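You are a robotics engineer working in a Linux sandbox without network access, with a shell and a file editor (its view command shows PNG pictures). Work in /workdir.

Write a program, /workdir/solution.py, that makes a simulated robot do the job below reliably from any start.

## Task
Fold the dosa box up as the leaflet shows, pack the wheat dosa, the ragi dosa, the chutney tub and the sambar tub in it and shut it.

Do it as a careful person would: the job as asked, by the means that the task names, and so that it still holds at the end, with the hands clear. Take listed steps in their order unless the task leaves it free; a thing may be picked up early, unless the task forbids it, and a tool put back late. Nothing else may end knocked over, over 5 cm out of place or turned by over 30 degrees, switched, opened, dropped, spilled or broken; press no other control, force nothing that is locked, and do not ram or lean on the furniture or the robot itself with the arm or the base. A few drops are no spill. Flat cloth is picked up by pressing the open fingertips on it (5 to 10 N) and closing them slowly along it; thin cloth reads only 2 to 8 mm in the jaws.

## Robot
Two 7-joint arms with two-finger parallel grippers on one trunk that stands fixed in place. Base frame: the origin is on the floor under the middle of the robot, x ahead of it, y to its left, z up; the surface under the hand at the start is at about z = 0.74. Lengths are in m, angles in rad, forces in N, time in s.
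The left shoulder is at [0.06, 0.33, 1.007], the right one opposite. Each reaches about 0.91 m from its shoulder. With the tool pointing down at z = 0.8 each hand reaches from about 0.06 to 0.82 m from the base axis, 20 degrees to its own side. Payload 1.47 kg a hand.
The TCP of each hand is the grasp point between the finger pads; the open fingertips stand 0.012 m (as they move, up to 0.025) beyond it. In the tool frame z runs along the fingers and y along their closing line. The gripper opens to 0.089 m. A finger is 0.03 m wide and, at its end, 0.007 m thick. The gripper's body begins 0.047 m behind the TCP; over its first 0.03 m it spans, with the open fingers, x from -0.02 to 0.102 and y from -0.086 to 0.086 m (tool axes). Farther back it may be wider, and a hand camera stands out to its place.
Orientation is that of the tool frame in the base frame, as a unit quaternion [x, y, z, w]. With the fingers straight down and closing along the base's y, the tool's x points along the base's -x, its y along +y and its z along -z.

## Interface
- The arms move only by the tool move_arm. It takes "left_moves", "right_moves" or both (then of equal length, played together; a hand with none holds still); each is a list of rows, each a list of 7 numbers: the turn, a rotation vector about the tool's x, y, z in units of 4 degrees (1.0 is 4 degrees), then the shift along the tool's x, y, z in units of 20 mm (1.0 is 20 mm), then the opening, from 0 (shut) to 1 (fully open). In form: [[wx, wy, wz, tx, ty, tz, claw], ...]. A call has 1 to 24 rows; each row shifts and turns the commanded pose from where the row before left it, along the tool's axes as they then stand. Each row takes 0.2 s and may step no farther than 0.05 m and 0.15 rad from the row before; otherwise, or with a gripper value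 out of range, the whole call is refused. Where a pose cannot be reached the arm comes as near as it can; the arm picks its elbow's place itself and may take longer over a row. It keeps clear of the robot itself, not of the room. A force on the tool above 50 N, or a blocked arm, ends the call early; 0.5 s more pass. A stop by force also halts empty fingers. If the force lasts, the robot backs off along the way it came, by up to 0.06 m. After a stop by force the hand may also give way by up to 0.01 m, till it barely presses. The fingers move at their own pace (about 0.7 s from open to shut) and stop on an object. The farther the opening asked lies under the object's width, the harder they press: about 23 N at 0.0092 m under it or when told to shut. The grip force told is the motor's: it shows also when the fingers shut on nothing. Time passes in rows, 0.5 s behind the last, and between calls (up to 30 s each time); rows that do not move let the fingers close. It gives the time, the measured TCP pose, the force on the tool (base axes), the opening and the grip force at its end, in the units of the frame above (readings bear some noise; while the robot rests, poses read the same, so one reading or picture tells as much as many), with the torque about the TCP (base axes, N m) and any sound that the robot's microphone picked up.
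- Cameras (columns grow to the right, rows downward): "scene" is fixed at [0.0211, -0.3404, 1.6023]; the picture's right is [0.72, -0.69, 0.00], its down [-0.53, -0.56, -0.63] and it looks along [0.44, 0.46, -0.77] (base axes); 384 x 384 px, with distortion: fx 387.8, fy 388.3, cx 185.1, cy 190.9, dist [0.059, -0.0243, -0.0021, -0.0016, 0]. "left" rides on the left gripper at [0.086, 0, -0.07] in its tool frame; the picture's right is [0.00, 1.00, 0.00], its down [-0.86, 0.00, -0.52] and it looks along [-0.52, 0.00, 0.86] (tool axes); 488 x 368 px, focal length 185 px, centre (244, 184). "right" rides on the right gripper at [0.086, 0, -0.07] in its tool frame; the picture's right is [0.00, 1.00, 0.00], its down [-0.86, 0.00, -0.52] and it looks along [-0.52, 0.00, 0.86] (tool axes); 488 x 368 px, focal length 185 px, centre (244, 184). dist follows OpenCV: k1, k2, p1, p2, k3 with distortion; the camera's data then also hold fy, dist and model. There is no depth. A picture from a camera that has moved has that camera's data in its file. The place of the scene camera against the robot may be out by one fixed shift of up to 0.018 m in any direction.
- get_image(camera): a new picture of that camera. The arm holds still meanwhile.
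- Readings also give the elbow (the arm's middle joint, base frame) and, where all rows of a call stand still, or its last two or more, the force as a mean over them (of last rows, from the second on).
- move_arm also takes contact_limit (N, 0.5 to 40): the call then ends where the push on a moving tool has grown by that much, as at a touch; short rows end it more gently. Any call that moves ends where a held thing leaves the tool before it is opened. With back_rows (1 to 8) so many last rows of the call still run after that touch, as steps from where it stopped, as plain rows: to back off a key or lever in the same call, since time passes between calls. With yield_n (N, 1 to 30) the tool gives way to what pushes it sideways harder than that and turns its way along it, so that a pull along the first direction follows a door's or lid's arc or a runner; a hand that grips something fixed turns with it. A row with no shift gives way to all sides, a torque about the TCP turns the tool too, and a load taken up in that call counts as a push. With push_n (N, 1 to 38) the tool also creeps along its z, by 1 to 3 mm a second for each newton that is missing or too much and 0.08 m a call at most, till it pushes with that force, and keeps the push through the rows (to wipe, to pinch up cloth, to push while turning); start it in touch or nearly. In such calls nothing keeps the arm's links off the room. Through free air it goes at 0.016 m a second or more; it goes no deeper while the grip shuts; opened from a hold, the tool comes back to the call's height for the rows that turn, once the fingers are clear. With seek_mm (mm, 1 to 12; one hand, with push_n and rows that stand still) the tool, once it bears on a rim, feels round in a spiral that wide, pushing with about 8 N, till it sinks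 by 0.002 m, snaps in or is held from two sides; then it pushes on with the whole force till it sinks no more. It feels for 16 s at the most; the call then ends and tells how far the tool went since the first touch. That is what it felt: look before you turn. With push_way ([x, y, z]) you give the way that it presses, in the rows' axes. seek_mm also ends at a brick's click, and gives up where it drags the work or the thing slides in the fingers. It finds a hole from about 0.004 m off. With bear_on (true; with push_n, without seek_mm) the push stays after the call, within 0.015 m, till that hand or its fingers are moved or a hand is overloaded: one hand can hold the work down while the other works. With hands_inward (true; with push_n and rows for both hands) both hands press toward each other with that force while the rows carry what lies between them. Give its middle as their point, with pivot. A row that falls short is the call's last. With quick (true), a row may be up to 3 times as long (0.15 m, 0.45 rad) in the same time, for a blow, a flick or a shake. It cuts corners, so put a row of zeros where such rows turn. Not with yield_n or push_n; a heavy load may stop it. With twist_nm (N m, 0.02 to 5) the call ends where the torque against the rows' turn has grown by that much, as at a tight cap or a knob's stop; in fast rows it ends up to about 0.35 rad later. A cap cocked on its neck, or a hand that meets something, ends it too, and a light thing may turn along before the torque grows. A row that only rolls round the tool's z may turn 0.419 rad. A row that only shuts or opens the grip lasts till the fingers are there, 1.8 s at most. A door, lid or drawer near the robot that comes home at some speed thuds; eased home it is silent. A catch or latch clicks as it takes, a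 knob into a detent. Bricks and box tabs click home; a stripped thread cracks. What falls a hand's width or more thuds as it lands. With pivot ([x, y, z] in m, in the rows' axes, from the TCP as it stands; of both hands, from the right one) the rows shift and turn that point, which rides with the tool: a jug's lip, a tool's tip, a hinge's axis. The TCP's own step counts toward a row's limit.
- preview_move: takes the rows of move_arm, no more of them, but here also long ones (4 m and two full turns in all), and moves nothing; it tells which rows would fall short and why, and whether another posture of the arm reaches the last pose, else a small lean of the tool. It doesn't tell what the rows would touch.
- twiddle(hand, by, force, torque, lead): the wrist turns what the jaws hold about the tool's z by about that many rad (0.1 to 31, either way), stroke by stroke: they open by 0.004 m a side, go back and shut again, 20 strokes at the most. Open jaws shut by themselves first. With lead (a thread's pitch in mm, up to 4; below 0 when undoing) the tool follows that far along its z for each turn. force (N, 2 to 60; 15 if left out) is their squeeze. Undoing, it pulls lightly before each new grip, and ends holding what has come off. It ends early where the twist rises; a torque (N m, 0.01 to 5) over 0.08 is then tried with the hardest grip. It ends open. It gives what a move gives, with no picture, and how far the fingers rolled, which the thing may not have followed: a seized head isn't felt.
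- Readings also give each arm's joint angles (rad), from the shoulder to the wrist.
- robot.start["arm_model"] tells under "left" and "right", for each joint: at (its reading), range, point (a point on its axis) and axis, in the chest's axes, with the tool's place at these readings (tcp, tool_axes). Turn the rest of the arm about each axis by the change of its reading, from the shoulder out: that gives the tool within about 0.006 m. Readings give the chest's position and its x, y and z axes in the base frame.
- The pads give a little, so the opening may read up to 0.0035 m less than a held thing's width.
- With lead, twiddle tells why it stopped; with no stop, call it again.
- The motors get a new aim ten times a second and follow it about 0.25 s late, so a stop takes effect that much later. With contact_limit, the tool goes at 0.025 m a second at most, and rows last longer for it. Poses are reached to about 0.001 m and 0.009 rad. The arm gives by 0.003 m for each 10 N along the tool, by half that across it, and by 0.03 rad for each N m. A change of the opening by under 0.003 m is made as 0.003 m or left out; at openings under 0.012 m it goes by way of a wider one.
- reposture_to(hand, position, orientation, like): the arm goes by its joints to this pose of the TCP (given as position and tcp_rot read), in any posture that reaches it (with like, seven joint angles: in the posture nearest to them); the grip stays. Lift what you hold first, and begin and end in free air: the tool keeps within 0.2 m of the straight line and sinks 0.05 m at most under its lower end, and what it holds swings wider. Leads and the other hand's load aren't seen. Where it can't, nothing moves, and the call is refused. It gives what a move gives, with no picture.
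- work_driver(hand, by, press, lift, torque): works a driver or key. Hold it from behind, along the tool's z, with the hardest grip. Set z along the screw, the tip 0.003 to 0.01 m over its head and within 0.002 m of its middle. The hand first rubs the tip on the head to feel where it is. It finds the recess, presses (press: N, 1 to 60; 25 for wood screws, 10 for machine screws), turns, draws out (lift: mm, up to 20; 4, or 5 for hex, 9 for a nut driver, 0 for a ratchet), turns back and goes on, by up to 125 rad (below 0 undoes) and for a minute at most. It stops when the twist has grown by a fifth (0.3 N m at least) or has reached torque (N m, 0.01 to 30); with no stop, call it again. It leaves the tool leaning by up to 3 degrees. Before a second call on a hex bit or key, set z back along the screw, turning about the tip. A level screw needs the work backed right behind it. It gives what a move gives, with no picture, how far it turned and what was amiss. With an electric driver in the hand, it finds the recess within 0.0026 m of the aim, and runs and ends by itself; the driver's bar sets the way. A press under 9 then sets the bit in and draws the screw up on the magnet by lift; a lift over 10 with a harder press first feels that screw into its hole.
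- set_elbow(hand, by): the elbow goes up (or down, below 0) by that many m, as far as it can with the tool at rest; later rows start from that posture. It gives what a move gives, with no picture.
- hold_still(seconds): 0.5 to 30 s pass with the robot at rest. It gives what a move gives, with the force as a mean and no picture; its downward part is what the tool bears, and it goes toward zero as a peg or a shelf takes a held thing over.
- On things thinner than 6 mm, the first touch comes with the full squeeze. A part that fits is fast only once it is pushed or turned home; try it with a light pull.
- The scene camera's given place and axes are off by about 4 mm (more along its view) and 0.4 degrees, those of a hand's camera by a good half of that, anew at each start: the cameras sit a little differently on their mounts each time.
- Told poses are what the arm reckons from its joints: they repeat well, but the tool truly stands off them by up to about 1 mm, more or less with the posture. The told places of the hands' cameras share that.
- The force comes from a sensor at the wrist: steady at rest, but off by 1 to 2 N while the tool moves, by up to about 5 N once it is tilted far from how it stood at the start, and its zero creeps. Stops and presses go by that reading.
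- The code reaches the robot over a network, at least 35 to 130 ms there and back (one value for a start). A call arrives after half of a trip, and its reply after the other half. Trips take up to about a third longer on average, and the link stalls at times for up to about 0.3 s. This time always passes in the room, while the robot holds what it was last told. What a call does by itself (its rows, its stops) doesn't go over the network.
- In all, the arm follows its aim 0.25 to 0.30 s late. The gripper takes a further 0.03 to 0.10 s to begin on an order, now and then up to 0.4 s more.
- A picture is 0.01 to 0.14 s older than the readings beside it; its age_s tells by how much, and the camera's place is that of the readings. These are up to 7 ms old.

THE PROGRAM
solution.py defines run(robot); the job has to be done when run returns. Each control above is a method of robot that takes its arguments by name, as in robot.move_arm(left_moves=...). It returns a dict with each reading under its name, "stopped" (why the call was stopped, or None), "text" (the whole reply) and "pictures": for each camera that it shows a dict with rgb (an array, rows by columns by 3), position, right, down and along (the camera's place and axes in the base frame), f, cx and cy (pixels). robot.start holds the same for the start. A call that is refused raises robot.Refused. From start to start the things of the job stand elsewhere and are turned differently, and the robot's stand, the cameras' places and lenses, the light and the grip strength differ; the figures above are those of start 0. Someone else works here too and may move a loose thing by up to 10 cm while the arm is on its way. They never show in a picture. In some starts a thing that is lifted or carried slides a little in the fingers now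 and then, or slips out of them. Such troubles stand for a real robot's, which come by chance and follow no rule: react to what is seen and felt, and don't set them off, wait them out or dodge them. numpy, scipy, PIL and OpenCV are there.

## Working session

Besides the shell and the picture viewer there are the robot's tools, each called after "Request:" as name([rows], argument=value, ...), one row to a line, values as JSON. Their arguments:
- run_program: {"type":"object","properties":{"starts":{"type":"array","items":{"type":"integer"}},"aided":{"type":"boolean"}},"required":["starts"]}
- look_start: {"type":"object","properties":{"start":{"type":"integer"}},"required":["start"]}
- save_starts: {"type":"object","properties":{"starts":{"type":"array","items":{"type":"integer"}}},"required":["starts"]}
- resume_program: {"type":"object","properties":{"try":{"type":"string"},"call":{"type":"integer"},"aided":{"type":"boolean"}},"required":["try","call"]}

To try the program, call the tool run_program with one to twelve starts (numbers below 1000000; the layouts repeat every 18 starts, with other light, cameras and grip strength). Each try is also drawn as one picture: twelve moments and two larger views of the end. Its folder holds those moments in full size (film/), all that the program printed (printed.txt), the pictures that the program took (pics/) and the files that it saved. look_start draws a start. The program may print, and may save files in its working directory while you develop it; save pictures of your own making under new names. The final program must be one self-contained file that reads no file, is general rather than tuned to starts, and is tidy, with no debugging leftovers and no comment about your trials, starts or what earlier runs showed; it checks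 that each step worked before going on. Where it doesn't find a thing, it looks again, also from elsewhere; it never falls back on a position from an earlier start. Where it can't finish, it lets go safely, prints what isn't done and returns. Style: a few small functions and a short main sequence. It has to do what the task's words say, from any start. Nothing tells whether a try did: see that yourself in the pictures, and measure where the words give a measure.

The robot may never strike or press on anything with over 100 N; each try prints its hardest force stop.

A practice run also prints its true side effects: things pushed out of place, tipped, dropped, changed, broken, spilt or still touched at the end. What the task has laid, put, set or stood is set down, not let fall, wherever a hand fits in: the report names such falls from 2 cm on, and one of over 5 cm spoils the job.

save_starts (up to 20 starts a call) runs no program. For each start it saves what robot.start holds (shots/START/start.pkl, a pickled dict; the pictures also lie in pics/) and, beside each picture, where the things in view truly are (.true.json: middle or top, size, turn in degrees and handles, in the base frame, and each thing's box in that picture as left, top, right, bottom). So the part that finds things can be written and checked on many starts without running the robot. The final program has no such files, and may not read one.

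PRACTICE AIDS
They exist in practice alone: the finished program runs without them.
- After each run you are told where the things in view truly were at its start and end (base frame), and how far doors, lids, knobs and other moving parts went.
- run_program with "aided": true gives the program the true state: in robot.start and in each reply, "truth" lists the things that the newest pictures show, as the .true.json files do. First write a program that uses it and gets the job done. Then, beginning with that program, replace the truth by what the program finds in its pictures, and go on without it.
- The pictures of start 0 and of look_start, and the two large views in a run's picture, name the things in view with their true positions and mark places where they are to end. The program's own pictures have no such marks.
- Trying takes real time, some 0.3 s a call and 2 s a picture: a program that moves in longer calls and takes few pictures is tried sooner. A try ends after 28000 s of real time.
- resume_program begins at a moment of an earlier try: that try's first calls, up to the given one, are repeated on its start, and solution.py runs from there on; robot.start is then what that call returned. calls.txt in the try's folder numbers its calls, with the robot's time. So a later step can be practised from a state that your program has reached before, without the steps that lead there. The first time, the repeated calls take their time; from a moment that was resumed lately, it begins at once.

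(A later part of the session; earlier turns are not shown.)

```bash
cd /workdir && sed -n 890,1400p solution.py
```

```text
            arm.go(Pose(w=pose.w))


# ---------------------------------------------------------------- the moves

class Move:
    """One piece of work: its ways, the working hand's chief poses in each, and how it is performed.

    Its doubts are lists of the folds that it may leave behind; one of each list is picked by looking.
    """

    ways, helps, doubts, hands = [None], [], [], list(HALVES)
    tried = ()  # for each attempt so far: the arm with its way, the other with its aid, and the box's place
    firm = np.inf  # how far from its shoulder the other hand can give its aid
    eyes = 1  # how many hands look at the box beforehand

    def rate(self, margin, arm, way):
        """A margin as it counts: no more than plenty, and less for a way that has been tried before."""
        tries = min(sum((arm, way) in attempt[:2] for attempt in self.tried), 2)
        return np.minimum(margin, (2 - tries) * AMPLE) - 0.008 * (tries > 0)

    def leeway(self, room, box, places, how):
        """Any further margin that the move needs, for the box at each place."""
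        return np.inf

    def first(self, box):
        """The moves that have to be made before this one."""
        return []

    def outcome(self, box):
        """The box as it should be afterwards."""
        return box

    def done(self, box):
        return True


def fits_beside(box, pose):
    """Whether the hand's body is clear of the box."""
    return gap(np.c_[pose.p + Chain.HAND[1:, :3] @ pose.R.T, Chain.HAND[1:, 3]], box.balls()) > -0.005


class Held(Move):
    """A move for which the other hand presses the card onto the table at one of some spots."""

    push, firm = np.zeros(3), 0.73

    def hold_at(self, *spots):
        self.helps = list(product(spots, range(0, 360, 45)))

    def helping(self, box, aid):
        spot, toward = aid
        R = box.attitude(toward, toward, 15)
        return [tips_at(box.at(*spot, CARD + 0.006), R, 0.0)]

    def admits(self, box, aid):
        return fits_beside(box, *self.helping(box, aid))

    def brace(self, arm, box, aid):
        arm.go(*self.helping(box, aid))
        arm.bear(box.R @ self.push)


class Fork:
    """Poses of open fingers whose narrow sides face a crease: r runs outward from it, z up from the table."""

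    WIDTH = 0.05

    def __init__(self, box, name, inward, along):
        panel = PANELS[name]
        self.out, self.along = box.R @ heading(panel.out), box.R @ heading(panel.out + 90)
        self.o = box.at(*panel.hinge, 0) + along * self.along
        self.R, self.side = box.attitude(panel.out + 180 * inward), 1 if inward else -1

    def pose(self, r, z, finger=0, roll=0.0, yaw=0.0):
        across = finger * (self.WIDTH / 2 + 0.0025)
        return tips_at(self.o + r * self.out + across * self.along + z * Z, rot(Z, yaw) @ rot(self.out, roll) @ self.R,
                       self.WIDTH, 0.015 * self.side, across * np.sign(self.along @ self.R[:, 1]))

    def arc(self, radius, deg):
        """Against the outer face of the panel, which stands at this angle."""
        return self.pose(radius * cos(deg) + CARD / 2 * sin(deg), CARD / 2 * (1 - cos(deg)) + radius * sin(deg))

    def offset(self, arm, *place):
        return arm.pose().p - self.pose(*place).p


def press_edge(arm, fork, length, first, push):
    """Feel for the table beside a panel, then press one finger on the panel's edge; gives how far out that was."""
    arm.go(fork.pose(length + 0.009, 0.005, *first))
    arm.sync()
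    arm.run(fork.pose(length + 0.009, -0.004, *first), step=0.001, contact_limit=3)
    floor = fork.offset(arm, length + 0.009, 0, *first)[2]
    if floor > 0.002:
        raise Trouble("the fingers did not come down on the table")
    arm.sync()
    rises = 0.0003 * push["push_n"] * max((arm.aim.p - arm.chain.shoulder) @ fork.out, 0)  # as the arm gives
    fork.o = fork.o + (floor - rises) * Z
    arm.go(fork.pose(length + 0.009, 0.0002 + rises, *first), fork.pose(length + 0.002, 0.0002 + rises, *first))
    arm.go(fork.pose(length + 0.002, 0.0002, *first), STAY, STAY, **push)
    for _ in range(5):
        felt = fork.offset(arm, length, 0, *first) @ fork.out
        if felt < -0.008:
            break
        if arm.force() @ fork.out > 0.75 * push["push_n"]:
            return felt
        arm.go(STAY, STAY, STAY, **push)
    raise Trouble("the finger missed the card's edge")


def lift_edge(arm, fork, length, force, rise):
    """Raise a flat panel: one finger presses on its edge and rises, then the other takes over from lower down."""
    roll, yaw = np.degrees(np.array([rise, 0.0035]) / (fork.WIDTH + 0.005))
    push = dict(push_n=force, push_way=[fork.side, 0, 0])
    felt = press_edge(arm, fork, length, (1, 0, yaw), push)

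    def out(z):
        return 0.002 + np.sqrt(length ** 2 - z ** 2)

    arm.go(*[fork.pose(out(rise * t), 0.0002 + 1.06 * rise * t, 1, roll * t, yaw)
             for t in (0.05, 0.15, 0.3, 0.5, 0.75, 1)], **push)
    arm.go(*[fork.pose(out(rise), 0.0002 + 1.06 * rise, 1, roll, yaw * t) for t in (0.5, 0)],
           *[fork.pose(out(rise), 0.0008, -1, roll, -yaw * t) for t in (0.3, 0.6, 1)], **push)
    heights = rise + (length * sin(48) - rise) * np.linspace(0, 1, 8 + int(length / 0.018))[1:] ** (1 + 1.6 * length)
    arm.go(*[fork.pose(out(z), z - rise + 0.0008, -1, roll * max(0, 1 - k / 3), -yaw * np.clip(2 - k / 3, 0, 1))
             for k, z in enumerate(heights, 1)], **push)
    arm.sync()
    fork.o = fork.o + felt * fork.out


class Crease(Held):
    """Raise a panel by pressing on its edge, and hold it bent to a peak from which it springs back to rest."""

    def __init__(self, name, length, force, peak, dwell, rest, spots, shifts=(0,)):
        self.name, self.length, self.force, self.peak, self.dwell, self.rest = name, length, force, peak, dwell, rest
        self.ways = [(inward, along) for along in shifts for inward in (False, True)]
        self.push = -4 * heading(PANELS[name].out)
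        self.doubts = [[{name: a} for a in np.arange(0, 115, 2.5)]]
        self.hold_at(*spots)

    def first(self, box):
        return [Tip(*Tip.BACK)] if PANELS[self.name].parent == "lid" and box.folds["base"] < 12 else []

    def poses(self, box, how):
        fork = Fork(box, self.name, *how)
        return [fork.pose(self.length + 0.009, 0.005), fork.arc(self.length - 0.01, self.peak)]

    def perform(self, arm, box, how):
        fork, radius, angle = Fork(box, self.name, *how), self.length - 0.0095, box.folds.get(self.name, 0)
        if angle < 40:
            lift_edge(arm, fork, self.length, self.force, 0.005 if self.length < 0.06 else 0.01)
        else:
            arm.go(fork.pose(self.length + 0.009, 0.03), fork.arc(radius, min(angle - 15, 50)), step=0.02)
        way = [fork.arc(radius, a) for a in np.linspace(65, self.peak, 2 + int((self.peak - 65) / 20))]
        arm.go(*way, step=0.008)
        arm.wait(self.dwell)
        arm.go(*way[::-1], fork.pose(self.length, self.length + 0.01), step=0.02)

    def outcome(self, box):
        ears = {name: -16 for name, panel in PANELS.items() if panel.parent == self.name and "ear" in name}
        return box.folded({self.name: self.rest, **ears})

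    def done(self, box):
        return box.folds[self.name] > self.rest - 10


class Ears(Held):
    """Swing a standing side's two ears in with the shut fingers, then set the side upright again."""

    def __init__(self, half):
        self.g, self.half, self.peaks = HALVES[half], half, {"front": 145, "back": 145}
        self.ways = [self.g * camera for camera in (90, 45, 135, 0, 180, -90, -45, -135)]
        self.doubts = [[{f"{half} {ear} ear": a} for a in np.arange(-20, 125, 3.5)] for ear in self.peaks]
        self.hold_at(*[(u, -0.045 * self.g) for u in (0, 0.04, -0.04)])

    def against(self, box, camera, spot, normal, lean_to=0, lean=0):
        """The shut fingertips beside a spot of the card that faces this way."""
        block = attitude(camera)
        aside = block @ (np.tanh(4 * normal @ block) * [0.015, 0.0065, 0])
        return tips_at(box.at(*(spot + CARD / 2 * normal + aside)), box.attitude(camera, lean_to, lean), 0.0)

    def ear(self, box, camera, end, deg, z=0.01):
        mirror = np.array([end, self.g, 1])
        spot = np.array([0.0833, 0.1022, z]) + 0.036 * heading(-deg)
        return self.against(box, camera, mirror * spot, mirror * heading(90 - deg), 90 - 90 * end, 6)

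    def poses(self, box, camera):
        return [self.ear(box, camera, end, deg, z) for end in (-1, 1)
                for deg, z in ((-40, 0.075), (-40, 0.01), (145, 0.01), (60, 0.075))]

    def perform(self, arm, box, camera):
        for ear, peak in self.peaks.items():
            def at(deg, z=0.01):
                return self.ear(box, camera, 1 if ear == "back" else -1, deg, z)
            arm.go(at(-40, 0.075), at(-40), step=0.03)
            arm.go(*map(at, (-15, 10, 35, 60, 75, 90, 105, 120, 133, peak)), step=0.01)
            arm.wait(4)
            arm.go(*map(at, (120, 105, 90, 75, 65)), at(60, 0.075), step=0.02)
        way = [self.against(box, camera, np.array([0, self.g * (0.1 + r), z]), self.g * Y)
               for r, z in ((0.025, 0.075), (0.025, 0.035), (0.01, 0.035), (0, 0.035))]
        arm.go(*way[:3])
        arm.run(way[3], step=0.003, contact_limit=3)
        arm.go(*way[1::-1])

    def outcome(self, box):
        return box.folded({f"{self.half} {ear} ear": 83 for ear in self.peaks})

    def done(self, box):
        self.peaks = {ear: peak for ear, peak in self.peaks.items() if box.folds[f"{self.half} {ear} ear"] < 74}
        return not self.peaks


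class Roll(Held):
    """Push the raised front wall upright, roll the inner wall down behind it and press its tabs home."""

    STRIP = ("front wall", "wall top", "inner wall")
    OVER = ((92, 62, 0), (66, 70, 0), (40, 86, 0), (8, 93, 0), (-10, 92, 0), (-23, 85, 0), (-25, 72, 0), (-27, 52, 0),
            (-26, 52, 42), (-27, 44, 38), (-26, 36, 33))
    ROUND = ((-30, 75, 70), (-30, 36, 70), (-67.5, 40, 70), (-67.5, 49, 70), (-27, 49, 30))  # if it is curled already
    ASTRIDE = ((-24, 70, 34), (-24, 40, 34))  # if it is down already
    DOWN = ((-26, 28, 29), (-27, 17, 29), (-28, 10, 30))

    ways, push = [90, -90], 2 * X

    def __init__(self):
        curls = [(a, *curl) for a in range(12, 64, 3) for curl in ((0, 0), (54, 24), (54, 55))]
        self.doubts = [[dict(zip(self.STRIP, angles)) for angles in [*curls, (90, 90, 90)]]]
        self.hold_at((0.035, -0.035), (0.035, 0.035), (0.05, 0))

    def finger(self, box, camera, r, z, w, v=0.0):
        """The inner fingertip r outside the front crease and z over the table, at the opening w; all in mm."""
        return tips_at(box.at(-END - (r + w / 2) / 1000, v, z / 1000), box.attitude(camera), w / 1000)

    def poses(self, box, camera):
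        return [self.finger(box, camera, *spot) for spot in (self.OVER[0], self.OVER[7], self.DOWN[-1])]

    def perform(self, arm, box, camera):
        def at(*spot):
            return self.finger(box, camera, *spot)

        curl = box.folds.get("inner wall", 0)
        lead = self.OVER if curl < 40 else self.ROUND if curl < 80 else self.ASTRIDE
        way = [at(*spot) for spot in lead + self.DOWN]
        arm.go(Pose(w=way[0].w), way[0])
        arm.go(*way[1:-6], step=0.008)
        arm.go(*way[1:][-6:], step=0.003)
        self.squeeze(arm, box, at)
        arm.go(Pose(w=0.04))
        arm.go(at(-23, 70, 40))
        for v in (0, 0.05, -0.05):
            arm.go(at(-3.5, 70, 0, v), STAY, STAY, at(-3.5, 57, 0, v))
            if not arm.run(at(-3.5, 44, 0, v), contact_limit=5):
                raise Trouble("the front wall sprang back")
            arm.go(*[STAY] * 6, push_n=25)
            arm.sync()
            if arm.readings["clicks"] >= 2:
                return
            arm.go(at(-3.5, 70, 0, v))
        raise Trouble("the tabs did not click home")

    def squeeze(self, arm, box, at):
        """Pinch the two walls together in several bites, lifting the tabs over the base."""
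        for _ in range(8):
            w = 1000 * arm.pose().w
            if w < 10.1:
                break
            bite = [at(5.5 - less, z, less)._replace(w=max(less / 1000 - 0.01, 0))
                    for less, z in np.linspace((w - 2, 7.5), (max(w - 12, 9), 14), 6)]
            relax = [Pose(bite[-1].p - down * Z) for down in (0.002, 0.004, 0.004)]
            if arm.run(at(-w, 7, w + 2.5), STAY) or arm.run(*bite, STAY, *relax):
                arm.other.sync()
                arm.other.bear(box.R @ self.push)
        if arm.pose().w > 0.0115:
            raise Trouble("the inner wall does not come down")

    def outcome(self, box):
        locked = [*self.STRIP, "left side", "right side", "left front ear", "right front ear"]
        return box.folded(dict.fromkeys(locked, 90))

    def done(self, box):
        return min(box.folds[name] for name in self.STRIP) > 80


def pinch(box, how, lean, tipped, w, back=0.0):
    """The fingers round a side wall of the tray, which is tipped backward by an angle."""
    g, camera = how
    turn, hinge = rot(box.R[:, 1], tipped), box.at(END, 0, CARD / 2)
    p, R, _ = tips_at(box.at(0.02 * lean / 45, g * SIDE, 0.019), box.attitude(camera, 180, lean), 0.0)
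    return Pose(hinge + turn @ (p - back * R[:, 2] - hinge), turn @ R, w)


def grasp_wall(arm, open_pose):
    arm.go(open_pose, step=0.02)
    arm.go(Pose(w=0.0015))
    if not 0.001 < arm.pose().w < 0.006:
        raise Trouble("the fingers did not get hold of the side wall")


class Slide(Move):
    """Take the box by a standing side and slide it to another place."""

    def __init__(self, box, goal):
        self.goal = goal
        self.ways = [(g, camera) for half, g in HALVES.items() for camera in (0, 180)
                     if box.folds.get(half + " side", 0) > 70]

    def poses(self, box, how):
        tipped = box.folds.get("base", 0)
        return [pinch(Box(place), how, tipped, tipped, 0.035) for place in np.linspace(box.place, self.goal, 4)]

    def perform(self, arm, box, how):
        way = self.poses(box, how)
        grasp_wall(arm, way[0])
        arm.go(*[pose._replace(w=None) for pose in way[1:]], STAY, step=0.015)
        arm.go(Pose(w=0.035))

    def outcome(self, box):
        return Box(self.goal, box.folds)


class Spread(Move):
    """Lean a side outward, so that the lid's wing gets past it."""

    def __init__(self, half):
        self.ways = [(HALVES[half], 180)]

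    def poses(self, box, how):
        p, R, w = pinch(box, how, 0, 0, 0.035)
        turn, crease = rot(box.R[:, 0], -5 * how[0]), box.at(0, how[0] * SIDE, CARD / 2)
        return [Pose(p, R, w), Pose(crease + turn @ (p - crease), turn @ R, w)]

    def perform(self, arm, box, how):
        upright, leaning = self.poses(box, how)
        grasp_wall(arm, upright)
        arm.go(leaning._replace(w=None))
        arm.wait(4)
        arm.go(leaning)


class Tip(Move):
    """Take the tray by a side and turn it about the back wall's crease, while the lid lies on the table."""

    BACK = (91, 40)  # up to the back wall, then down to where the crease bears the tray

    ways = [(-1, 0), (1, 0)]
    doubts = [[{"base": a * lid_down, "back wall": a} for a in np.arange(0, 60, 2) for lid_down in (0, 1)]]

    def __init__(self, *angles):
        self.angles = angles

    def leeway(self, room, box, places, how):
        return room.ground(placed(places, box.front_edge())) + 0.004

    def poses(self, box, how):
        start = box.folds.get("base", 0)
        near = pinch(box, how, 45, start, 0.035, 0.05)
        return [near, *[pinch(box, how, 45, a, 0.035) for a in (start, *self.angles)]]

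    def perform(self, arm, box, how):
        near, around = self.poses(box, how)[:2]
        arm.go(near)
        grasp_wall(arm, around)
        for start, end in zip((box.folds.get("base", 0), *self.angles), self.angles):
            arm.go(*[pinch(box, how, 45, a, None) for a in np.linspace(start, end, 2 + int(abs(end - start) / 7))[1:]])
            arm.wait(7 if end > start else 2)
        arm.go(Pose(w=0.035))
        arm.go(pinch(box, how, 45, self.angles[-1], 0.035, 0.05))

    def outcome(self, box):
        if self.angles[-1]:
            return box.folded({"base": 36, "back wall": 36})
        return box.folded({"base": 0, "back wall": box.folds["back wall"] - 3, "lid": -1})

    def done(self, box):
        return box.folds["back wall"] > 12 and (box.folds["base"] > 12) == (self.angles[-1] > 0)


def on_lid(box, phi, a):
    """A point of the lid's outer face, a from its crease, when lid and back wall together are turned by phi."""
    wall = min(90, phi - np.interp(phi, (35, 95), (0, 7)))
    return box.at(END + WALL * cos(wall) + a * cos(phi) + CARD / 2 * sin(phi), 0,
                  CARD / 2 + WALL * sin(wall) + a * sin(phi) - CARD / 2 * cos(phi))


class Shut(Move):
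    """One hand swings the lid over and backs the back wall; the other stops the box and guides the flap in."""

    ways, helps, eyes = [90, -90], [180, 0], 2
    doubts = [[{"back wall": a, "lid": b, "flap": 88 if b > 60 else 60}
               for a, b in [*product(range(24, 60, 4), range(-4, 60, 4)), *product([89], range(64, 96, 4))]]]

    def first(self, box):
        return [Spread(half) for half in HALVES if self.tried and not box.is_shut()]

    def forward(self, box, R):
        """Which way the tool's y runs toward the box's front."""
        return -np.sign(R[:, 1] @ box.R[:, 0])

    def ridge(self, box, camera, phi, away=0.0):
        """The shut fingers' back against the ridge between lid and flap."""
        lean, up = np.interp(phi, (21, 41), (12, 22)), np.interp(phi, (21, 41), (0.03, 0.02))
        R = box.attitude(camera, 0, lean)
        return tips_at(on_lid(box, phi, 0.164) + away * box.R[:, 0] + up * R[:, 2], R, 0.0,
                       y=self.forward(box, R) * (0.0055 + 0.2 * up))

    def sweep(self, box, camera):
        """The poses from behind the open lid till it is nearly upright."""
        start = min(box.lid_angle(), 40)
        behind = self.ridge(box, camera, start, 0.03)
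        return [behind, *[self.ridge(box, camera, phi) for phi in np.linspace(start, 70, 8)]]

    def face(self, box, camera, phi, a, lean, w):
        """The front fingertip on the lid."""
        R = box.attitude(camera, 0, lean)
        edge = w / 2 + 0.0055 * np.clip((180 - phi - lean) / 10, 0, 1)
        return tips_at(on_lid(box, phi, a), R, w, y=self.forward(box, R) * edge)

    def clamp(self, box, camera, ajar, w, behind):
        """The rear fingertip behind the back wall, the front one on the lid."""
        depth = 0.0065 * cos(ajar) + CARD / 2 - (0.0055 + behind) * sin(ajar)
        R = box.attitude(camera, 0, ajar + np.degrees(np.arcsin(depth / w)))
        return tips_at(box.at(0.088 + behind, 0, 0.043), R, w, y=-self.forward(box, R) * w / 2)

    def stop(self, box, camera, u, z):
        return tips_at(box.at(u - 0.015, 0, z), box.attitude(camera), 0.0)

    def poses(self, box, camera):
        return [self.sweep(box, camera)[0], self.face(box, camera, 95, 0.143, 22, 0.0),
                self.face(box, camera, 122, 0.115, 22, 0.088), self.clamp(box, camera, 0, 0.074, 0)]

    def helping(self, box, camera):
        return [self.stop(box, camera, u, z) for u, z in ((-0.097, 0.035), (-0.118, 0.068))]

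    def admits(self, box, camera):
        return True

    def brace(self, arm, box, camera):
        self.camera = camera
        arm.go(self.stop(box, camera, -0.097, 0.035), self.stop(box, camera, -0.089, 0.035), step=0.02)

    def guide(self, arm, box, *spots, step=0.005):
        arm.go(*[self.stop(box, self.camera, *spot) for spot in spots], STAY, step=step)

    def perform(self, arm, box, camera):
        behind, *sweep = self.sweep(box, camera)
        arm.go(behind)
        arm.go(*sweep, *[self.face(box, camera, phi, 0.143, 22, 0.0) for phi in (82, 95)], step=0.02)
        arm.go(self.face(box, camera, 108, 0.135, 22, 0.088), self.face(box, camera, 122, 0.115, 22, 0.088), step=0.008)
        self.guide(arm.other, box, (-0.1, 0.045), (-0.12, 0.068), step=0.04)
        arm.go(*[self.face(box, camera, *spot, 0.088) for spot in ((132, 0.1, 20), (144, 0.085, 18), (154, 0.074, 18))],
               self.clamp(box, camera, 19, 0.088, 0.009), step=0.008)
        box = Box(box.place - 0.004 * box.R[:, 0])
        arm.go(self.clamp(box, camera, 17.5, 0.074, 0), STAY, step=0.0015)
        jammed = arm.other.run(self.stop(box, self.camera, -0.116, 0.043), contact_limit=3)  # the box was pushed along
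        if not jammed:
            self.tuck(arm, box, camera)
        arm.by(box.R @ [0.005, 0, 0.02], step=0.02)
        arm.go(over(behind)._replace(w=None))

    def tuck(self, arm, box, camera):
        """Push the flap behind the front wall and hold the lid down till its creases have set."""
        self.guide(arm.other, box, (-0.116, 0.064), (-0.105, 0.062), (-0.095, 0.06), (-0.085, 0.056), (-0.0755, 0.054))
        arm.go(self.clamp(box, camera, 8, 0.074, 0), STAY, step=0.002)
        self.guide(arm.other, box, (-0.09, 0.055), (-0.11, 0.07))
        arm.go(self.clamp(box, camera, -2, 0.074, 0), step=0.002)
        arm.wait(12)

    def outcome(self, box):
        shut = dict.fromkeys(["left back ear", "right back ear", "left wing", "right wing", "flap"], 88)
        return Box(box.place - 0.005 * box.R[:, 0], {**box.folds, **shut, "back wall": 89, "lid": 92})

    def done(self, box):
        return box.is_shut()


class Press(Move):
    """Press the shut lid down at its front till it is flush with the walls."""

    ways, doubts = [180, 0, 90, -90], Shut.doubts

    def first(self, box):
        return [] if box.is_shut() else [Shut()]

    def poses(self, box, camera):
        return [tips_at(box.at(-0.055, 0, z), box.attitude(camera), 0.0) for z in (0.075, 0.0495)]

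    def perform(self, arm, box, camera):
        above, below = self.poses(box, camera)
        arm.go(above)
        arm.run(below, step=0.003, contact_limit=8)
        if arm.pose().p[2] > below.p[2] + 0.004:
            raise Trouble("the lid does not go all the way down")
        arm.wait(2)

    def done(self, box):
        return box.is_shut()


def holding(food, point, camera, lean_to=0.0, lean=0.0):
    """The open fingers round a food whose underside is at this point."""
    tips = point + (0.004 + 0.02 * sin(lean)) * Z
    return tips_at(tips, attitude(camera, lean_to, lean), food.width)._replace(w=food.width + 0.019)


def footprint(food, point, turn):
    """Balls that cover a food as it is seen from above."""
    middles = point + np.outer(np.linspace(-0.5, 0.5, 9) * (food.length - food.width), heading(turn))
    return np.c_[middles * LEVEL, np.full(9, food.width / 2)]


def fingerprints(pose):
```

```bash
cd /workdir && sed -n 1400,1810p solution.py
```

```text
def fingerprints(pose):
    """Balls that cover the fingertips as they are seen from above."""
    p, R, w = pose
    tips = np.array([p + R @ [x, k * (w / 2 + 0.004), tip(w)] for x in (-0.011, 0, 0.011) for k in (-1, 1)])
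    return np.c_[tips * LEVEL, np.full(6, 0.004)]


class Lay(Move):
    """Set the foods down in the tray, coming from the board's side and with the camera away from the lid."""

    ways = [-90, -135, 180, 135, 90]

    def __init__(self, arm):
        self.hands = [arm.side]

    def leeway(self, room, box, places, toward):
        return np.sum((room.board_middle - places)[:, :2] * rot(Z, places[:, 2] + toward)[:, :2, 0], 1) - 0.27

    def poses(self, box, toward):
        spots = [0.19 * heading(toward) + Carry.HEIGHT * Z, *[(*food.spot, CARD) for food in FOODS.values()]]
        return [holding(FOODS["wheat dosa"], box.at(*spot), box.place[2] + 180) for spot in spots]


class Carry(Move):
    """Take a food and carry it, a little over the walls' height and round the lid, to over its spot in the tray."""

    HEIGHT, OVER = 0.068, 0.055  # of the food's underside on its way; of the hand over its grip, for a last look
    SLACK = list(product((0.0095, 0.004), repeat=2))  # between the food and each open finger

    def __init__(self, arm, box, name, seen):
        self.hands, self.food, (self.point, turn) = [arm.side], FOODS[name], seen[name]
        x, y, _ = arm.chain.shoulder - self.point
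        self.lean = np.degrees(np.arctan2(y, x)), np.interp(np.hypot(x, y), (0.66, 0.76), (0, 18))  # to reach far
        walls = [(x, y, 0, 0.009) for x, y, z in box.rim() if 0.01 < z - TABLE < 0.06]
        others = [footprint(FOODS[other], *seen[other]) for other in seen if other != name]
        self.near = np.concatenate([walls, *others, *arm.bumps])
        long = self.food.length > self.food.width
        grips = [max([(camera, slack) for slack in self.SLACK], key=lambda grip: self.room(box, *grip))
                 for camera in (turn + np.array([0, 180]) if long else box.place[2] + np.arange(0, 360, 30))]
        enough = max(self.room(box, *grip) for grip in grips) - 0.002
        ways = [((box.place[2] + 180 - grip[0]) % 360 - back, *grip) for grip in grips for back in (0, 360)
                if self.room(box, *grip) > enough]
        self.ways = sorted([way for way in ways if abs(way[0]) < 300], key=lambda way: abs(way[0]))

    def around(self, camera, slack):
        middle = self.point + (slack[0] - slack[1]) / 2 * heading(camera + 90)
        return holding(self.food, middle, camera, *self.lean)._replace(w=self.food.width + sum(slack))

    def room(self, box, camera, slack):
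        """How clear the open hand is of the box and the other food, as far as that matters; tight counts less."""
        pose = self.around(camera, slack)
        return min(gap(fingerprints(pose), self.near), 0.004) + 0.3 * sum(slack) + 0.02 * fits_beside(box, pose)

    def poses(self, box, how):
        turn, camera, slack = how
        around, spot, (u, v, _) = self.around(camera, slack), self.food.spot, (self.point - box.o) @ box.R
        round_lid = u > 0.03 and not in_tray(box, self.point)
        wide = np.copysign(0.19, v)
        via = [(u / 2 if abs(v) > 0.19 else u, wide), (0, wide)] if round_lid else np.linspace((u, v), spot, 4)[1:3]
        return [around, around._replace(p=around.p + (TABLE + self.HEIGHT - self.point[2]) * Z)] + [
            holding(self.food, box.at(*place, self.HEIGHT), camera + share * turn)
            for place, share in zip([*via, spot], (0.5, 1, 1))]

    def grasp(self, arm, around):
        """Feel down round the food and close the fingers in small steps, no further than it takes to hold it."""
        arm.go(around._replace(p=around.p + self.OVER * Z))
        if arm.run(around, step=0.003, contact_limit=3.5):
            arm.bumps.append(fingerprints(around))
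            raise Trouble("the fingers came down on something")
        for w in np.arange(self.food.width + 0.0033, self.food.width - 0.012, -0.0031):
            arm.go(Pose(w=w), STAY)
            if arm.read("gripper_force") > self.food.grip:
                return
        raise Trouble("the fingers found nothing to hold")


def set_down(arm, pose):
    """Lower what the hand holds till it stands, and let go of it."""
    arm.run(Pose(pose.p + min(0.028, arm.aim.p[2] - pose.p[2]) * Z, pose.R), step=0.025)
    arm.run(Pose(pose.p - 0.001 * Z), step=0.003, contact_limit=2.5)
    arm.run(Pose(w=arm.aim.w + 0.012))


def put_back(arm, way):
    """Go back as far as the hand has come on its way, and set the food down where it was."""
    def gone(pose):
        return np.linalg.norm((pose.p - way[0].p) * LEVEL)

    passed = [pose for pose in way[:0:-1] if gone(pose) < gone(arm.aim) - 0.005]
    arm.run(*[Pose(pose.p + 0.015 * Z, pose.R) for pose in passed], step=0.025)
    set_down(arm, way[0])


# ---------------------------------------------------------------- the job

class Cell:
    """The arms and what is known of the box and the room."""

    def __init__(self, robot):
        readings = dict(robot.start)
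        self.arms = left, right = [Arm(robot, readings, side) for side in HALVES]
        left.other, right.other = right, left
        self.box, self.room = Box((0.5, 0.1, 0)), None  # the search for the blank spreads from mid-table


def refit(views, box, span):
    """The box as the pictures show it, sought within span if it is not where it was."""
    found = fit(views, box)
    if agreement(views, found) > 0.85:
        return found
    return max(found, fit(views, search(views, box, span)), key=lambda trial: agreement(views, trial))


def measure(cell, views, doubts=()):
    """Take the box's place and folds from these pictures and, for a doubtful fold, from closer by; or give False."""
    span = (0.12, 0.12, 32) if cell.room else (0.2, 0.3, 176)
    box = cell.box
    for trials in doubts:
        fits = [refit(views, guess, span) for guess in (box, scan(views, box, trials)[0])]
        box = Box(max(fits, key=lambda trial: agreement(views, trial)).place, box.folds)
        best, clarity = scan(views, box, trials)
        if clarity < 4:
            spot = best.rim()[RIM.panel == list(PANELS).index([*trials[0]][-1])].mean(0)
            arm = min(cell.arms, key=lambda arm: np.linalg.norm(arm.aim.p - spot))
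            glance(cell, arm, spot, (0, 60, -60, 120, -120, 180))
            views = [*views, View(arm)]
            best = scan(views, box, trials)[0]
        box = best
    box = refit(views, box, span)
    if agreement(views, box) > 0.65:
        cell.box = box
    return cell.box is box


def survey(cell, doubts=()):
    """Look over the whole table from high up; find the box and map what stands round it."""
    for spot in ((), (0.43, 0.16), (0.33, 0.17)):
        travel(cell, {arm: lookout(arm, *spot) for arm in cell.arms})
        views = [View(arm) for arm in cell.arms]
        if measure(cell, views, doubts):
            cell.room = Room(views, cell.box, cell.room)
            return views
    raise Trouble("the box is not to be seen")


def get_bearings(cell):
    """Find the blank, and learn from views of it from all sides how the cameras sit on the hands."""
    for _ in range(3):
        views = survey(cell)
        for arm in cell.arms:
            for cameras in ((70, 110, -70, -110), (0, 30, -30)):
                glance(cell, arm, cell.box.at(0.03, 0, 0), cameras)
                views.append(View(arm))
        cell.box = fit(views, cell.box, calibrate=True)
        if min(agreement([view], cell.box) for view in views) > 0.65:
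            cell.room = Room(views[:2], cell.box)
            return
    raise Trouble("the pictures of the blank do not agree")


def glance(cell, arm, spot, cameras, z=0.94):
    """Bring a hand's camera over a spot of the table, or as near to it as there is room."""
    poses = [Pose(spot * LEVEL - back * X + z * Z, attitude(camera), 0.0)
             for back in (0, 0.05, 0.1) for camera in cameras]
    best = max(poses, key=lambda pose: min(margins(cell.room, arm, HERE, [pose])[0][0], AMPLE))
    travel(cell, {arm: best, arm.other: parked(arm.other)})


def track(cell, arms, doubts=()):
    """Measure the box anew from where these hands are; gives how far it has strayed."""
    before = cell.box
    if not measure(cell, [View(arm) for arm in arms], doubts):
        raise Trouble("the box is not where it was")
    return np.linalg.norm(cell.box.rim() - before.rim(), axis=1).max()


def take_up(cell, move):
    """Bring the hands over their places for a move, following the box if it strays."""
    for _ in range(3):
        margin, arm, how, aid = choose(cell, move)
        if margin < -0.01:
            break
        move.tried += (((arm, how), (arm.other, aid), cell.box.place),)
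        other = move.helping(cell.box, aid)[0] if move.helps else parked(arm.other)
        travel(cell, {arm: move.poses(cell.box, how)[0], arm.other: other})
        if track(cell, [arm, arm.other][:move.eyes]) < 0.015:
            return arm, how, aid
        move.tried = move.tried[:-1]
    raise Trouble("the hands cannot get at the box")


def withdraw(*arms):
    for arm in arms:
        arm.unbear()
        if arm.aim.p[2] < HOVER - 0.005:
            arm.run(over(arm.aim))


def carry_out(cell, move):
    arm, how, aid = take_up(cell, move)
    if move.helps:
        move.brace(arm.other, cell.box, aid)
        track(cell, [arm, arm.other][:move.eyes])
    move.perform(arm, cell.box, how)
    cell.box = move.outcome(cell.box)
    withdraw(arm, arm.other)
    track(cell, cell.arms if move.helps else [arm], move.doubts)


def achieve(cell, move, later=()):
    """Make a move until the pictures show that it has worked; the later ones count if the box has to slide."""
    for _ in range(5):
        for earlier in move.first(cell.box):
            achieve(cell, earlier, [move, *later])
        try:
            if not isinstance(move, Slide) and cell.box.can_slide() and choose(cell, move)[0] < 0.002:
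                make_room(cell, [move, *later])
            carry_out(cell, move)
            if move.done(cell.box):
                return
        except Trouble as trouble:
            print("Trying again:", trouble)
            let_go(cell)
            may_topple = cell.box.folds.get("base", 0) > 12 and not isinstance(move, Tip)
            survey(cell, Tip.doubts + move.doubts if may_topple else move.doubts)
    raise Trouble("the card does not stay as it is folded")


def make_room(cell, moves):
    """Slide the box to where the hands can make these moves on it."""
    for _ in range(4):
        survey(cell)
        goal = place_for(cell, moves)
        if apart(goal, cell.box.place) > 0.006:
            slides = [Slide(cell.box, cell.box.place + share * (goal - cell.box.place)) for share in (1, 0.7, 0.4)]
            achieve(cell, max(slides, key=lambda slide: min(choose(cell, slide)[0], 0)))
        if apart(goal, cell.box.place) < 0.012:
            return


def work(cell, moves):
    make_room(cell, moves)
    for k, move in enumerate(moves):
        achieve(cell, move, moves[k + 1:])


def let_go(cell):
    """Free both hands and raise them."""
    for arm in sorted(cell.arms, key=lambda arm: arm.give is not None):
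        arm.sync()
        with suppress(Trouble):
            if arm.give is None and arm.read("gripper_force") > 2 and arm.pose().w > 0.001:
                arm.run(Pose(w=min(arm.pose().w + 0.02, FULL)))
            withdraw(arm)


def spot_food(cell, view, food):
    return find_food(view, food, cell.room, cell.box)


def locate(cell, arm, name):
    """Look for a food from here, then from over the board and the tray, then from high up."""
    for spot, z in ((None, None), (cell.room.board_middle, 1.02), (cell.box.o, 0.94)):
        if z:
            glance(cell, arm, spot, (180, 150, 120, 90), z)
        found = spot_food(cell, View(arm), FOODS[name])
        if found:
            return found
    for view in survey(cell):
        found = spot_food(cell, view, FOODS[name])
        if found:
            return found
    raise Trouble(f"the {name} is not to be seen")


def approach(cell, arm, name, found):
    """Bring the open hand close over a food, following it if it strays; gives the move and its poses."""
    seen = {name: found}
    for _ in range(5):
        move = Carry(arm, cell.box, name, seen)
        margin, _, how, _ = choose(cell, move)
        if margin < -0.02:
            break
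        around = move.poses(cell.box, how)[0]
        travel(cell, {arm: around, arm.other: parked(arm.other)})
        view, found = peer(cell, arm, FOODS[name], around)
        others = {other: spot_food(cell, view, FOODS[other]) for other in FOODS if other != name}
        seen.update({other: place for other, place in others.items() if place}, **{name: found})
        if np.linalg.norm(found[0] - move.point) < 0.015:
            move = Carry(arm, cell.box, name, seen)
            for way in move.ways:
                if abs(way[0] - how[0]) < 12:
                    return move, move.poses(cell.box, way)
    raise Trouble("the hand cannot get at the food")


def peer(cell, arm, food, around):
    """Look at a food from close over it, else from a little aside; gives the picture and the food's place."""
    near = Pose(around.p + Carry.OVER * Z, around.R)
    for shift in ((0, 0, 0), (0, 0.06, -0.07), (0, -0.06, -0.07), (-0.06, 0, -0.1), (0.05, 0, -0.1)):
        arm.run(Pose(near.p + near.R @ shift, near.R), STAY)
        view = View(arm)
        found = spot_food(cell, view, food)
        if found:
            if any(shift):
                arm.go(near)
            return view, found
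    raise Trouble("the food is not where it was")


def fetch(cell, arm, name, found):
    """Take a food and set it down in the tray; if it slips or the tray has strayed, put it back."""
    move, way = approach(cell, arm, name, found)
    move.grasp(arm, way[0])
    before, slips = cell.box, arm.slips
    why = arm.run(*[pose._replace(w=None) for pose in way[1:]], step=0.025, carrying=True)
    if not why and not (measure(cell, [View(arm)]) and apart(cell.box.place, before.place) < 0.01):
        why = "the box has strayed"
    if why:
        put_back(arm, way)
    else:
        set_down(arm, holding(move.food, cell.box.at(*move.food.spot, CARD), cell.box.place[2] + 180))
    if why or arm.slips > slips:
        raise Trouble(why or "the food slipped in the fingers")
    withdraw(arm)


def put_in(cell, arm, name):
    """Pack a food, until it has been set down in the tray and is seen lying at its spot."""
    arm.bumps = []
    for _ in range(7):
        try:
            found = locate(cell, arm, name)
            if len(arm.bumps) > 1 and is_packed(cell.box, FOODS[name], *found):
                return
            fetch(cell, arm, name, found)
            track(cell, [arm])
            if is_packed(cell.box, FOODS[name], *locate(cell, arm, name)):
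                return
        except Trouble as trouble:
            print("Trying again:", trouble)
            let_go(cell)
            make_room(cell, [Lay(arm), Shut()])
    raise Trouble(f"the {name} does not get into the box")


def side(half):
    spots = [(u, -0.04 * HALVES[half]) for u in (0, 0.05, -0.05)]
    return Crease(half + " side", length=0.0485, force=11, peak=154, dwell=6, rest=87, spots=spots,
                  shifts=(0, 0.035, -0.035))


def front():
    spots = [(0.04, -0.04), (0.04, 0.04), (0.05, 0)]
    return Crease("front wall", length=0.1015, force=7, peak=90, dwell=3, rest=45, spots=spots)


def wing(half):
    spots = [(u, -0.045 * HALVES[half]) for u in (0.2275, 0.2)]
    return Crease(half + " wing", length=0.0395, force=8, peak=154, dwell=8, rest=87, spots=spots)


def flap():
    spots = [(0.2, v) for v in (0, 0.045, -0.045)]
    return Crease("flap", length=0.04, force=9, peak=111, dwell=0.5, rest=55, spots=spots)


def fold_tray(cell):
    first, second = sorted(map(side, HALVES), key=lambda move: -choose(cell, move)[0])
    achieve(cell, first)
    work(cell, [second, *map(Ears, HALVES), front(), Roll()])


def fold_lid(cell):
    work(cell, [Tip(*Tip.BACK), *map(wing, HALVES), flap(), Tip(0)])


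def pack(cell):
    arm = min(cell.arms, key=lambda arm: np.linalg.norm(arm.chain.shoulder - cell.room.board_middle))
    make_room(cell, [Lay(arm), Shut()])
    missing = list(FOODS)
    for _ in range(3):
        for name in missing:
            put_in(cell, arm, name)
        glance(cell, arm, cell.box.o, (cell.box.place[2] + 180,))
        track(cell, [arm])
        missing = [name for name, food in FOODS.items() if not is_packed(cell.box, food, *locate(cell, arm, name))]
        if not missing:
            return
    raise Trouble("the food does not stay in its places")


def shut(cell):
    achieve(cell, Shut())
    achieve(cell, Press())


STEPS = {"find the blank": get_bearings, "fold the sides, the ears and the front wall": fold_tray,
         "fold the back wall, the wings and the flap": fold_lid, "pack the food": pack, "shut the lid": shut}


def run(robot):
    cell = Cell(robot)
    for k, step in enumerate(STEPS.values()):
        try:
            step(cell)
        except Exception as trouble:
            print(f"Stopped, as {trouble}. Not done: {', '.join(list(STEPS)[k:])}.")
            return let_go(cell)
    print("The box is folded, packed and shut.")
```

Request:
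run_program(starts=[400,401,402,403,404,405,406,407,408,409,410,411], aided=false)

```text
start 400: the program ran to its end; ended at 824 s after 449 calls; force stops 0; side effects: none; picture: runs/071_start400/film.png
truly, at the start (base frame, m): dosa box middle [0.547, 0.225, 0.741], turned -103.0 degrees; wheat dosa middle [0.571, -0.08, 0.765], turned 157.0 degrees; dosa box inside top [0.549, 0.225, 0.743], turned -103.0 degrees; ragi dosa middle [0.54, -0.143, 0.765], turned 152.0 degrees; chutney tub middle [0.54, -0.247, 0.767], turned 154.0 degrees; sambar tub middle [0.459, -0.208, 0.767], turned 154.0 degrees; dosa box front wall middle [0.439, 0.251, 0.741], turned to -0.0 degrees (shut 90.0, open 0.0); dosa box wall top middle [0.412, 0.257, 0.741], turned to -0.0 degrees (shut 90.0, open 0.0); dosa box inner wall middle [0.386, 0.263, 0.741], turned to -0.0 degrees (shut 90.0, open 0.0); parts board middle [0.53, -0.165, 0.745], turned 154.0 degrees; dosa box right front ear middle [0.409, 0.129, 0.741], turned to -0.0 degrees (shut 90.0, open 0.0); dosa box right side middle [0.518, 0.103, 0.741], turned to 0.0 degrees (shut 90.0, open 0.0); dosa box left front ear middle [0.466, 0.373, 0.741], turned to -0.0 degrees (shut 90.0, open 0.0); dosa box left side middle [0.576, 0.348, 0.741], turned to 0.0 degrees (shut 90.0, open 0.0); dosa box back wall middle [0.655, 0.2, 0.741], turned to -0.0 degrees (shut 90.0, open 0.0); dosa box right back ear middle [0.626, 0.078, 0.741], turned to 0.0 degrees (shut 90.0, open 0.0)
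truly, at the end (base frame, m): dosa box wall top middle [0.282, 0.161, 0.79], turned to 89.5 degrees (shut 90.0, open 0.0); dosa box lid middle [0.365, 0.196, 0.786], turned to 94.7 degrees (shut 90.0, open 0.0); dosa box inner wall middle [0.285, 0.163, 0.766], turned to 89.7 degrees (shut 90.0, open 0.0); dosa box front wall middle [0.279, 0.16, 0.766], turned to 89.4 degrees (shut 90.0, open 0.0); dosa box lid flap middle [0.29, 0.164, 0.763], turned to 85.0 degrees (shut 90.0, open 0.0); dosa box left lid wing middle [0.325, 0.285, 0.767], turned to 89.7 degrees (shut 90.0, open 0.0); dosa box left side middle [0.32, 0.287, 0.766], turned to 90.0 degrees (shut 90.0, open 0.0); dosa box right side middle [0.398, 0.1, 0.766], turned to 89.6 degrees (shut 90.0, open 0.0); dosa box back wall middle [0.44, 0.227, 0.766], turned to 87.6 degrees (shut 90.0, open 0.0); parts board middle [0.53, -0.165, 0.745], turned 154.0 degrees
truly, parts that move: dosa box front wall turns from 90 (shut) to 0 (open) degrees: -0 at the start, -0 to 90.6 on the way, 89.4 at the end; dosa box wall top turns from 90 (shut) to 0 (open) degrees: -0 at the start, -0 to 97.5 on the way, 89.5 at the end; dosa box inner wall turns from 90 (shut) to 0 (open) degrees: -0 at the start, -0 to 109.8 on the way, 89.7 at the end; dosa box right front ear turns from 90 (shut) to 0 (open) degrees: -0 at the start, -35.7 to 145 on the way, 89.6 at the end; dosa box right side turns from 90 (shut) to 0 (open) degrees: 0 at the start, 0 to 148.5 on the way, 89.6 at the end; dosa box left front ear turns from 90 (shut) to 0 (open) degrees: -0 at the start, -37.8 to 149.8 on the way, 89.6 at the end; dosa box left side turns from 90 (shut) to 0 (open) degrees: 0 at the start, 0 to 149.1 on the way, 90 at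 the end; dosa box back wall turns from 90 (shut) to 0 (open) degrees: -0 at the start, -0.2 to 90.5 on the way, 87.6 at the end
The box is folded, packed and shut.

start 401: the program ran to its end; ended at 850 s after 459 calls; force stops 0; side effects: none; picture: runs/071_start401/film.png
truly, at the start (base frame, m): dosa box middle [0.544, 0.163, 0.741], turned -84.0 degrees; wheat dosa middle [0.429, -0.054, 0.765], turned -171.0 degrees; dosa box inside top [0.545, 0.163, 0.743], turned -84.0 degrees; ragi dosa middle [0.436, -0.124, 0.765], turned -176.0 degrees; chutney tub middle [0.489, -0.213, 0.767], turned -174.0 degrees; sambar tub middle [0.4, -0.221, 0.767], turned -174.0 degrees; dosa box front wall middle [0.433, 0.151, 0.741], turned to -0.0 degrees (shut 90.0, open 0.0); dosa box wall top middle [0.406, 0.149, 0.741], turned to -0.0 degrees (shut 90.0, open 0.0); dosa box inner wall middle [0.38, 0.146, 0.741], turned to -0.0 degrees (shut 90.0, open 0.0); dosa box right front ear middle [0.445, 0.026, 0.741], turned to -0.0 degrees (shut 90.0, open 0.0); parts board middle [0.438, -0.147, 0.745], turned -174.0 degrees; dosa box left front ear middle [0.419, 0.276, 0.741], turned to -0.0 degrees (shut 90.0, open 0.0); dosa box right side middle [0.557, 0.038, 0.741], turned to 0.0 degrees (shut 90.0, open 0.0); dosa box left side middle [0.531, 0.288, 0.741], turned to 0.0 degrees (shut 90.0, open 0.0); dosa box back wall middle [0.654, 0.174, 0.741], turned to -0.0 degrees (shut 90.0, open 0.0); dosa box right back ear middle [0.666, 0.049, 0.741], turned to 0.0 degrees (shut 90.0, open 0.0)
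truly, at the end (base frame, m): dosa box wall top middle [0.309, 0.167, 0.79], turned to 90.2 degrees (shut 90.0, open 0.0); dosa box lid middle [0.391, 0.206, 0.787], turned to 94.3 degrees (shut 90.0, open 0.0); dosa box inner wall middle [0.313, 0.168, 0.766], turned to 89.0 degrees (shut 90.0, open 0.0); dosa box lid flap middle [0.317, 0.17, 0.765], turned to 85.4 degrees (shut 90.0, open 0.0); dosa box front wall middle [0.306, 0.165, 0.766], turned to 89.4 degrees (shut 90.0, open 0.0); dosa box left lid wing middle [0.346, 0.292, 0.768], turned to 90.3 degrees (shut 90.0, open 0.0); dosa box left side middle [0.34, 0.294, 0.766], turned to 90.1 degrees (shut 90.0, open 0.0); dosa box right side middle [0.429, 0.112, 0.766], turned to 90.4 degrees (shut 90.0, open 0.0); dosa box back wall middle [0.463, 0.242, 0.766], turned to 87.5 degrees (shut 90.0, open 0.0); parts board middle [0.438, -0.147, 0.745], turned -174.0 degrees
truly, parts that move: dosa box front wall turns from 90 (shut) to 0 (open) degrees: -0 at the start, -0 to 90.7 on the way, 89.4 at the end; dosa box wall top turns from 90 (shut) to 0 (open) degrees: -0 at the start, -0 to 97.7 on the way, 90.2 at the end; dosa box inner wall turns from 90 (shut) to 0 (open) degrees: -0 at the start, -0 to 109.6 on the way, 89 at the end; dosa box right front ear turns from 90 (shut) to 0 (open) degrees: -0 at the start, -30.8 to 145 on the way, 89.6 at the end; dosa box left front ear turns from 90 (shut) to 0 (open) degrees: -0 at the start, -35.2 to 143 on the way, 89.6 at the end; dosa box right side turns from 90 (shut) to 0 (open) degrees: 0 at the start, 0 to 147.4 on the way, 90.4 at the end; dosa box left side turns from 90 (shut) to 0 (open) degrees: 0 at the start, 0 to 148.4 on the way, 90.1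 at the end; dosa box back wall turns from 90 (shut) to 0 (open) degrees: -0 at the start, -0 to 90.5 on the way, 87.5 at the end
The box is folded, packed and shut.

start 402: the program ran to its end; ended at 880 s after 458 calls; force stops 0; side effects: none; picture: runs/071_start402/film.png
truly, at the start (base frame, m): dosa box middle [0.507, 0.193, 0.741], turned -118.0 degrees; wheat dosa middle [0.641, -0.094, 0.765], turned 145.0 degrees; dosa box inside top [0.509, 0.192, 0.743], turned -118.0 degrees; ragi dosa middle [0.599, -0.15, 0.765], turned 140.0 degrees; chutney tub middle [0.577, -0.252, 0.767], turned 142.0 degrees; sambar tub middle [0.506, -0.197, 0.767], turned 142.0 degrees; parts board middle [0.584, -0.169, 0.745], turned 142.0 degrees; dosa box front wall middle [0.409, 0.245, 0.741], turned to -0.0 degrees (shut 90.0, open 0.0); dosa box right front ear middle [0.349, 0.135, 0.741], turned to -0.0 degrees (shut 90.0, open 0.0); dosa box wall top middle [0.385, 0.258, 0.741], turned to -0.0 degrees (shut 90.0, open 0.0); dosa box right side middle [0.448, 0.082, 0.741], turned to 0.0 degrees (shut 90.0, open 0.0); dosa box inner wall middle [0.361, 0.271, 0.741], turned to -0.0 degrees (shut 90.0, open 0.0); dosa box right back ear middle [0.545, 0.03, 0.741], turned to 0.0 degrees (shut 90.0, open 0.0); dosa box back wall middle [0.605, 0.141, 0.741], turned to -0.0 degrees (shut 90.0, open 0.0); dosa box left front ear middle [0.467, 0.356, 0.741], turned to -0.0 degrees (shut 90.0, open 0.0); dosa box left side middle [0.566, 0.304, 0.741], turned to 0.0 degrees (shut 90.0, open 0.0)
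truly, at the end (base frame, m): dosa box wall top middle [0.302, 0.161, 0.79], turned to 89.6 degrees (shut 90.0, open 0.0); dosa box lid middle [0.383, 0.198, 0.788], turned to 91.6 degrees (shut 90.0, open 0.0); dosa box lid flap middle [0.309, 0.164, 0.768], turned to 88.5 degrees (shut 90.0, open 0.0); dosa box inner wall middle [0.306, 0.163, 0.766], turned to 89.6 degrees (shut 90.0, open 0.0); dosa box front wall middle [0.299, 0.16, 0.766], turned to 89.4 degrees (shut 90.0, open 0.0); dosa box left lid wing middle [0.341, 0.285, 0.77], turned to 90.0 degrees (shut 90.0, open 0.0); dosa box right side middle [0.421, 0.103, 0.766], turned to 89.2 degrees (shut 90.0, open 0.0); dosa box left side middle [0.336, 0.288, 0.766], turned to 90.0 degrees (shut 90.0, open 0.0); dosa box back wall middle [0.457, 0.232, 0.766], turned to 89.2 degrees (shut 90.0, open 0.0); parts board middle [0.584, -0.169, 0.745], turned 142.0 degrees
truly, parts that move: dosa box front wall turns from 90 (shut) to 0 (open) degrees: -0 at the start, -0 to 90.6 on the way, 89.4 at the end; dosa box right front ear turns from 90 (shut) to 0 (open) degrees: -0 at the start, -27.9 to 145.6 on the way, 89.6 at the end; dosa box wall top turns from 90 (shut) to 0 (open) degrees: -0 at the start, -0 to 97.7 on the way, 89.6 at the end; dosa box right side turns from 90 (shut) to 0 (open) degrees: 0 at the start, 0 to 146.7 on the way, 89.2 at the end; dosa box inner wall turns from 90 (shut) to 0 (open) degrees: -0 at the start, -0 to 109 on the way, 89.6 at the end; dosa box right back ear turns from 90 (shut) to 0 (open) degrees: 0 at the start, -27.9 to 151.2 on the way, 89.5 at the end; dosa box back wall turns from 90 (shut) to 0 (open) degrees: -0 at the start, -0 to 90.5 on the way,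 89.2 at the end; dosa box left front ear turns from 90 (shut) to 0 (open) degrees: -0 at the start, -27.9 to 151.4 on the way, 89.6 at the end
The box is folded, packed and shut.

start 403: the program ran to its end; ended at 865 s after 450 calls; force stops 0; side effects: none; picture: runs/071_start403/film.png
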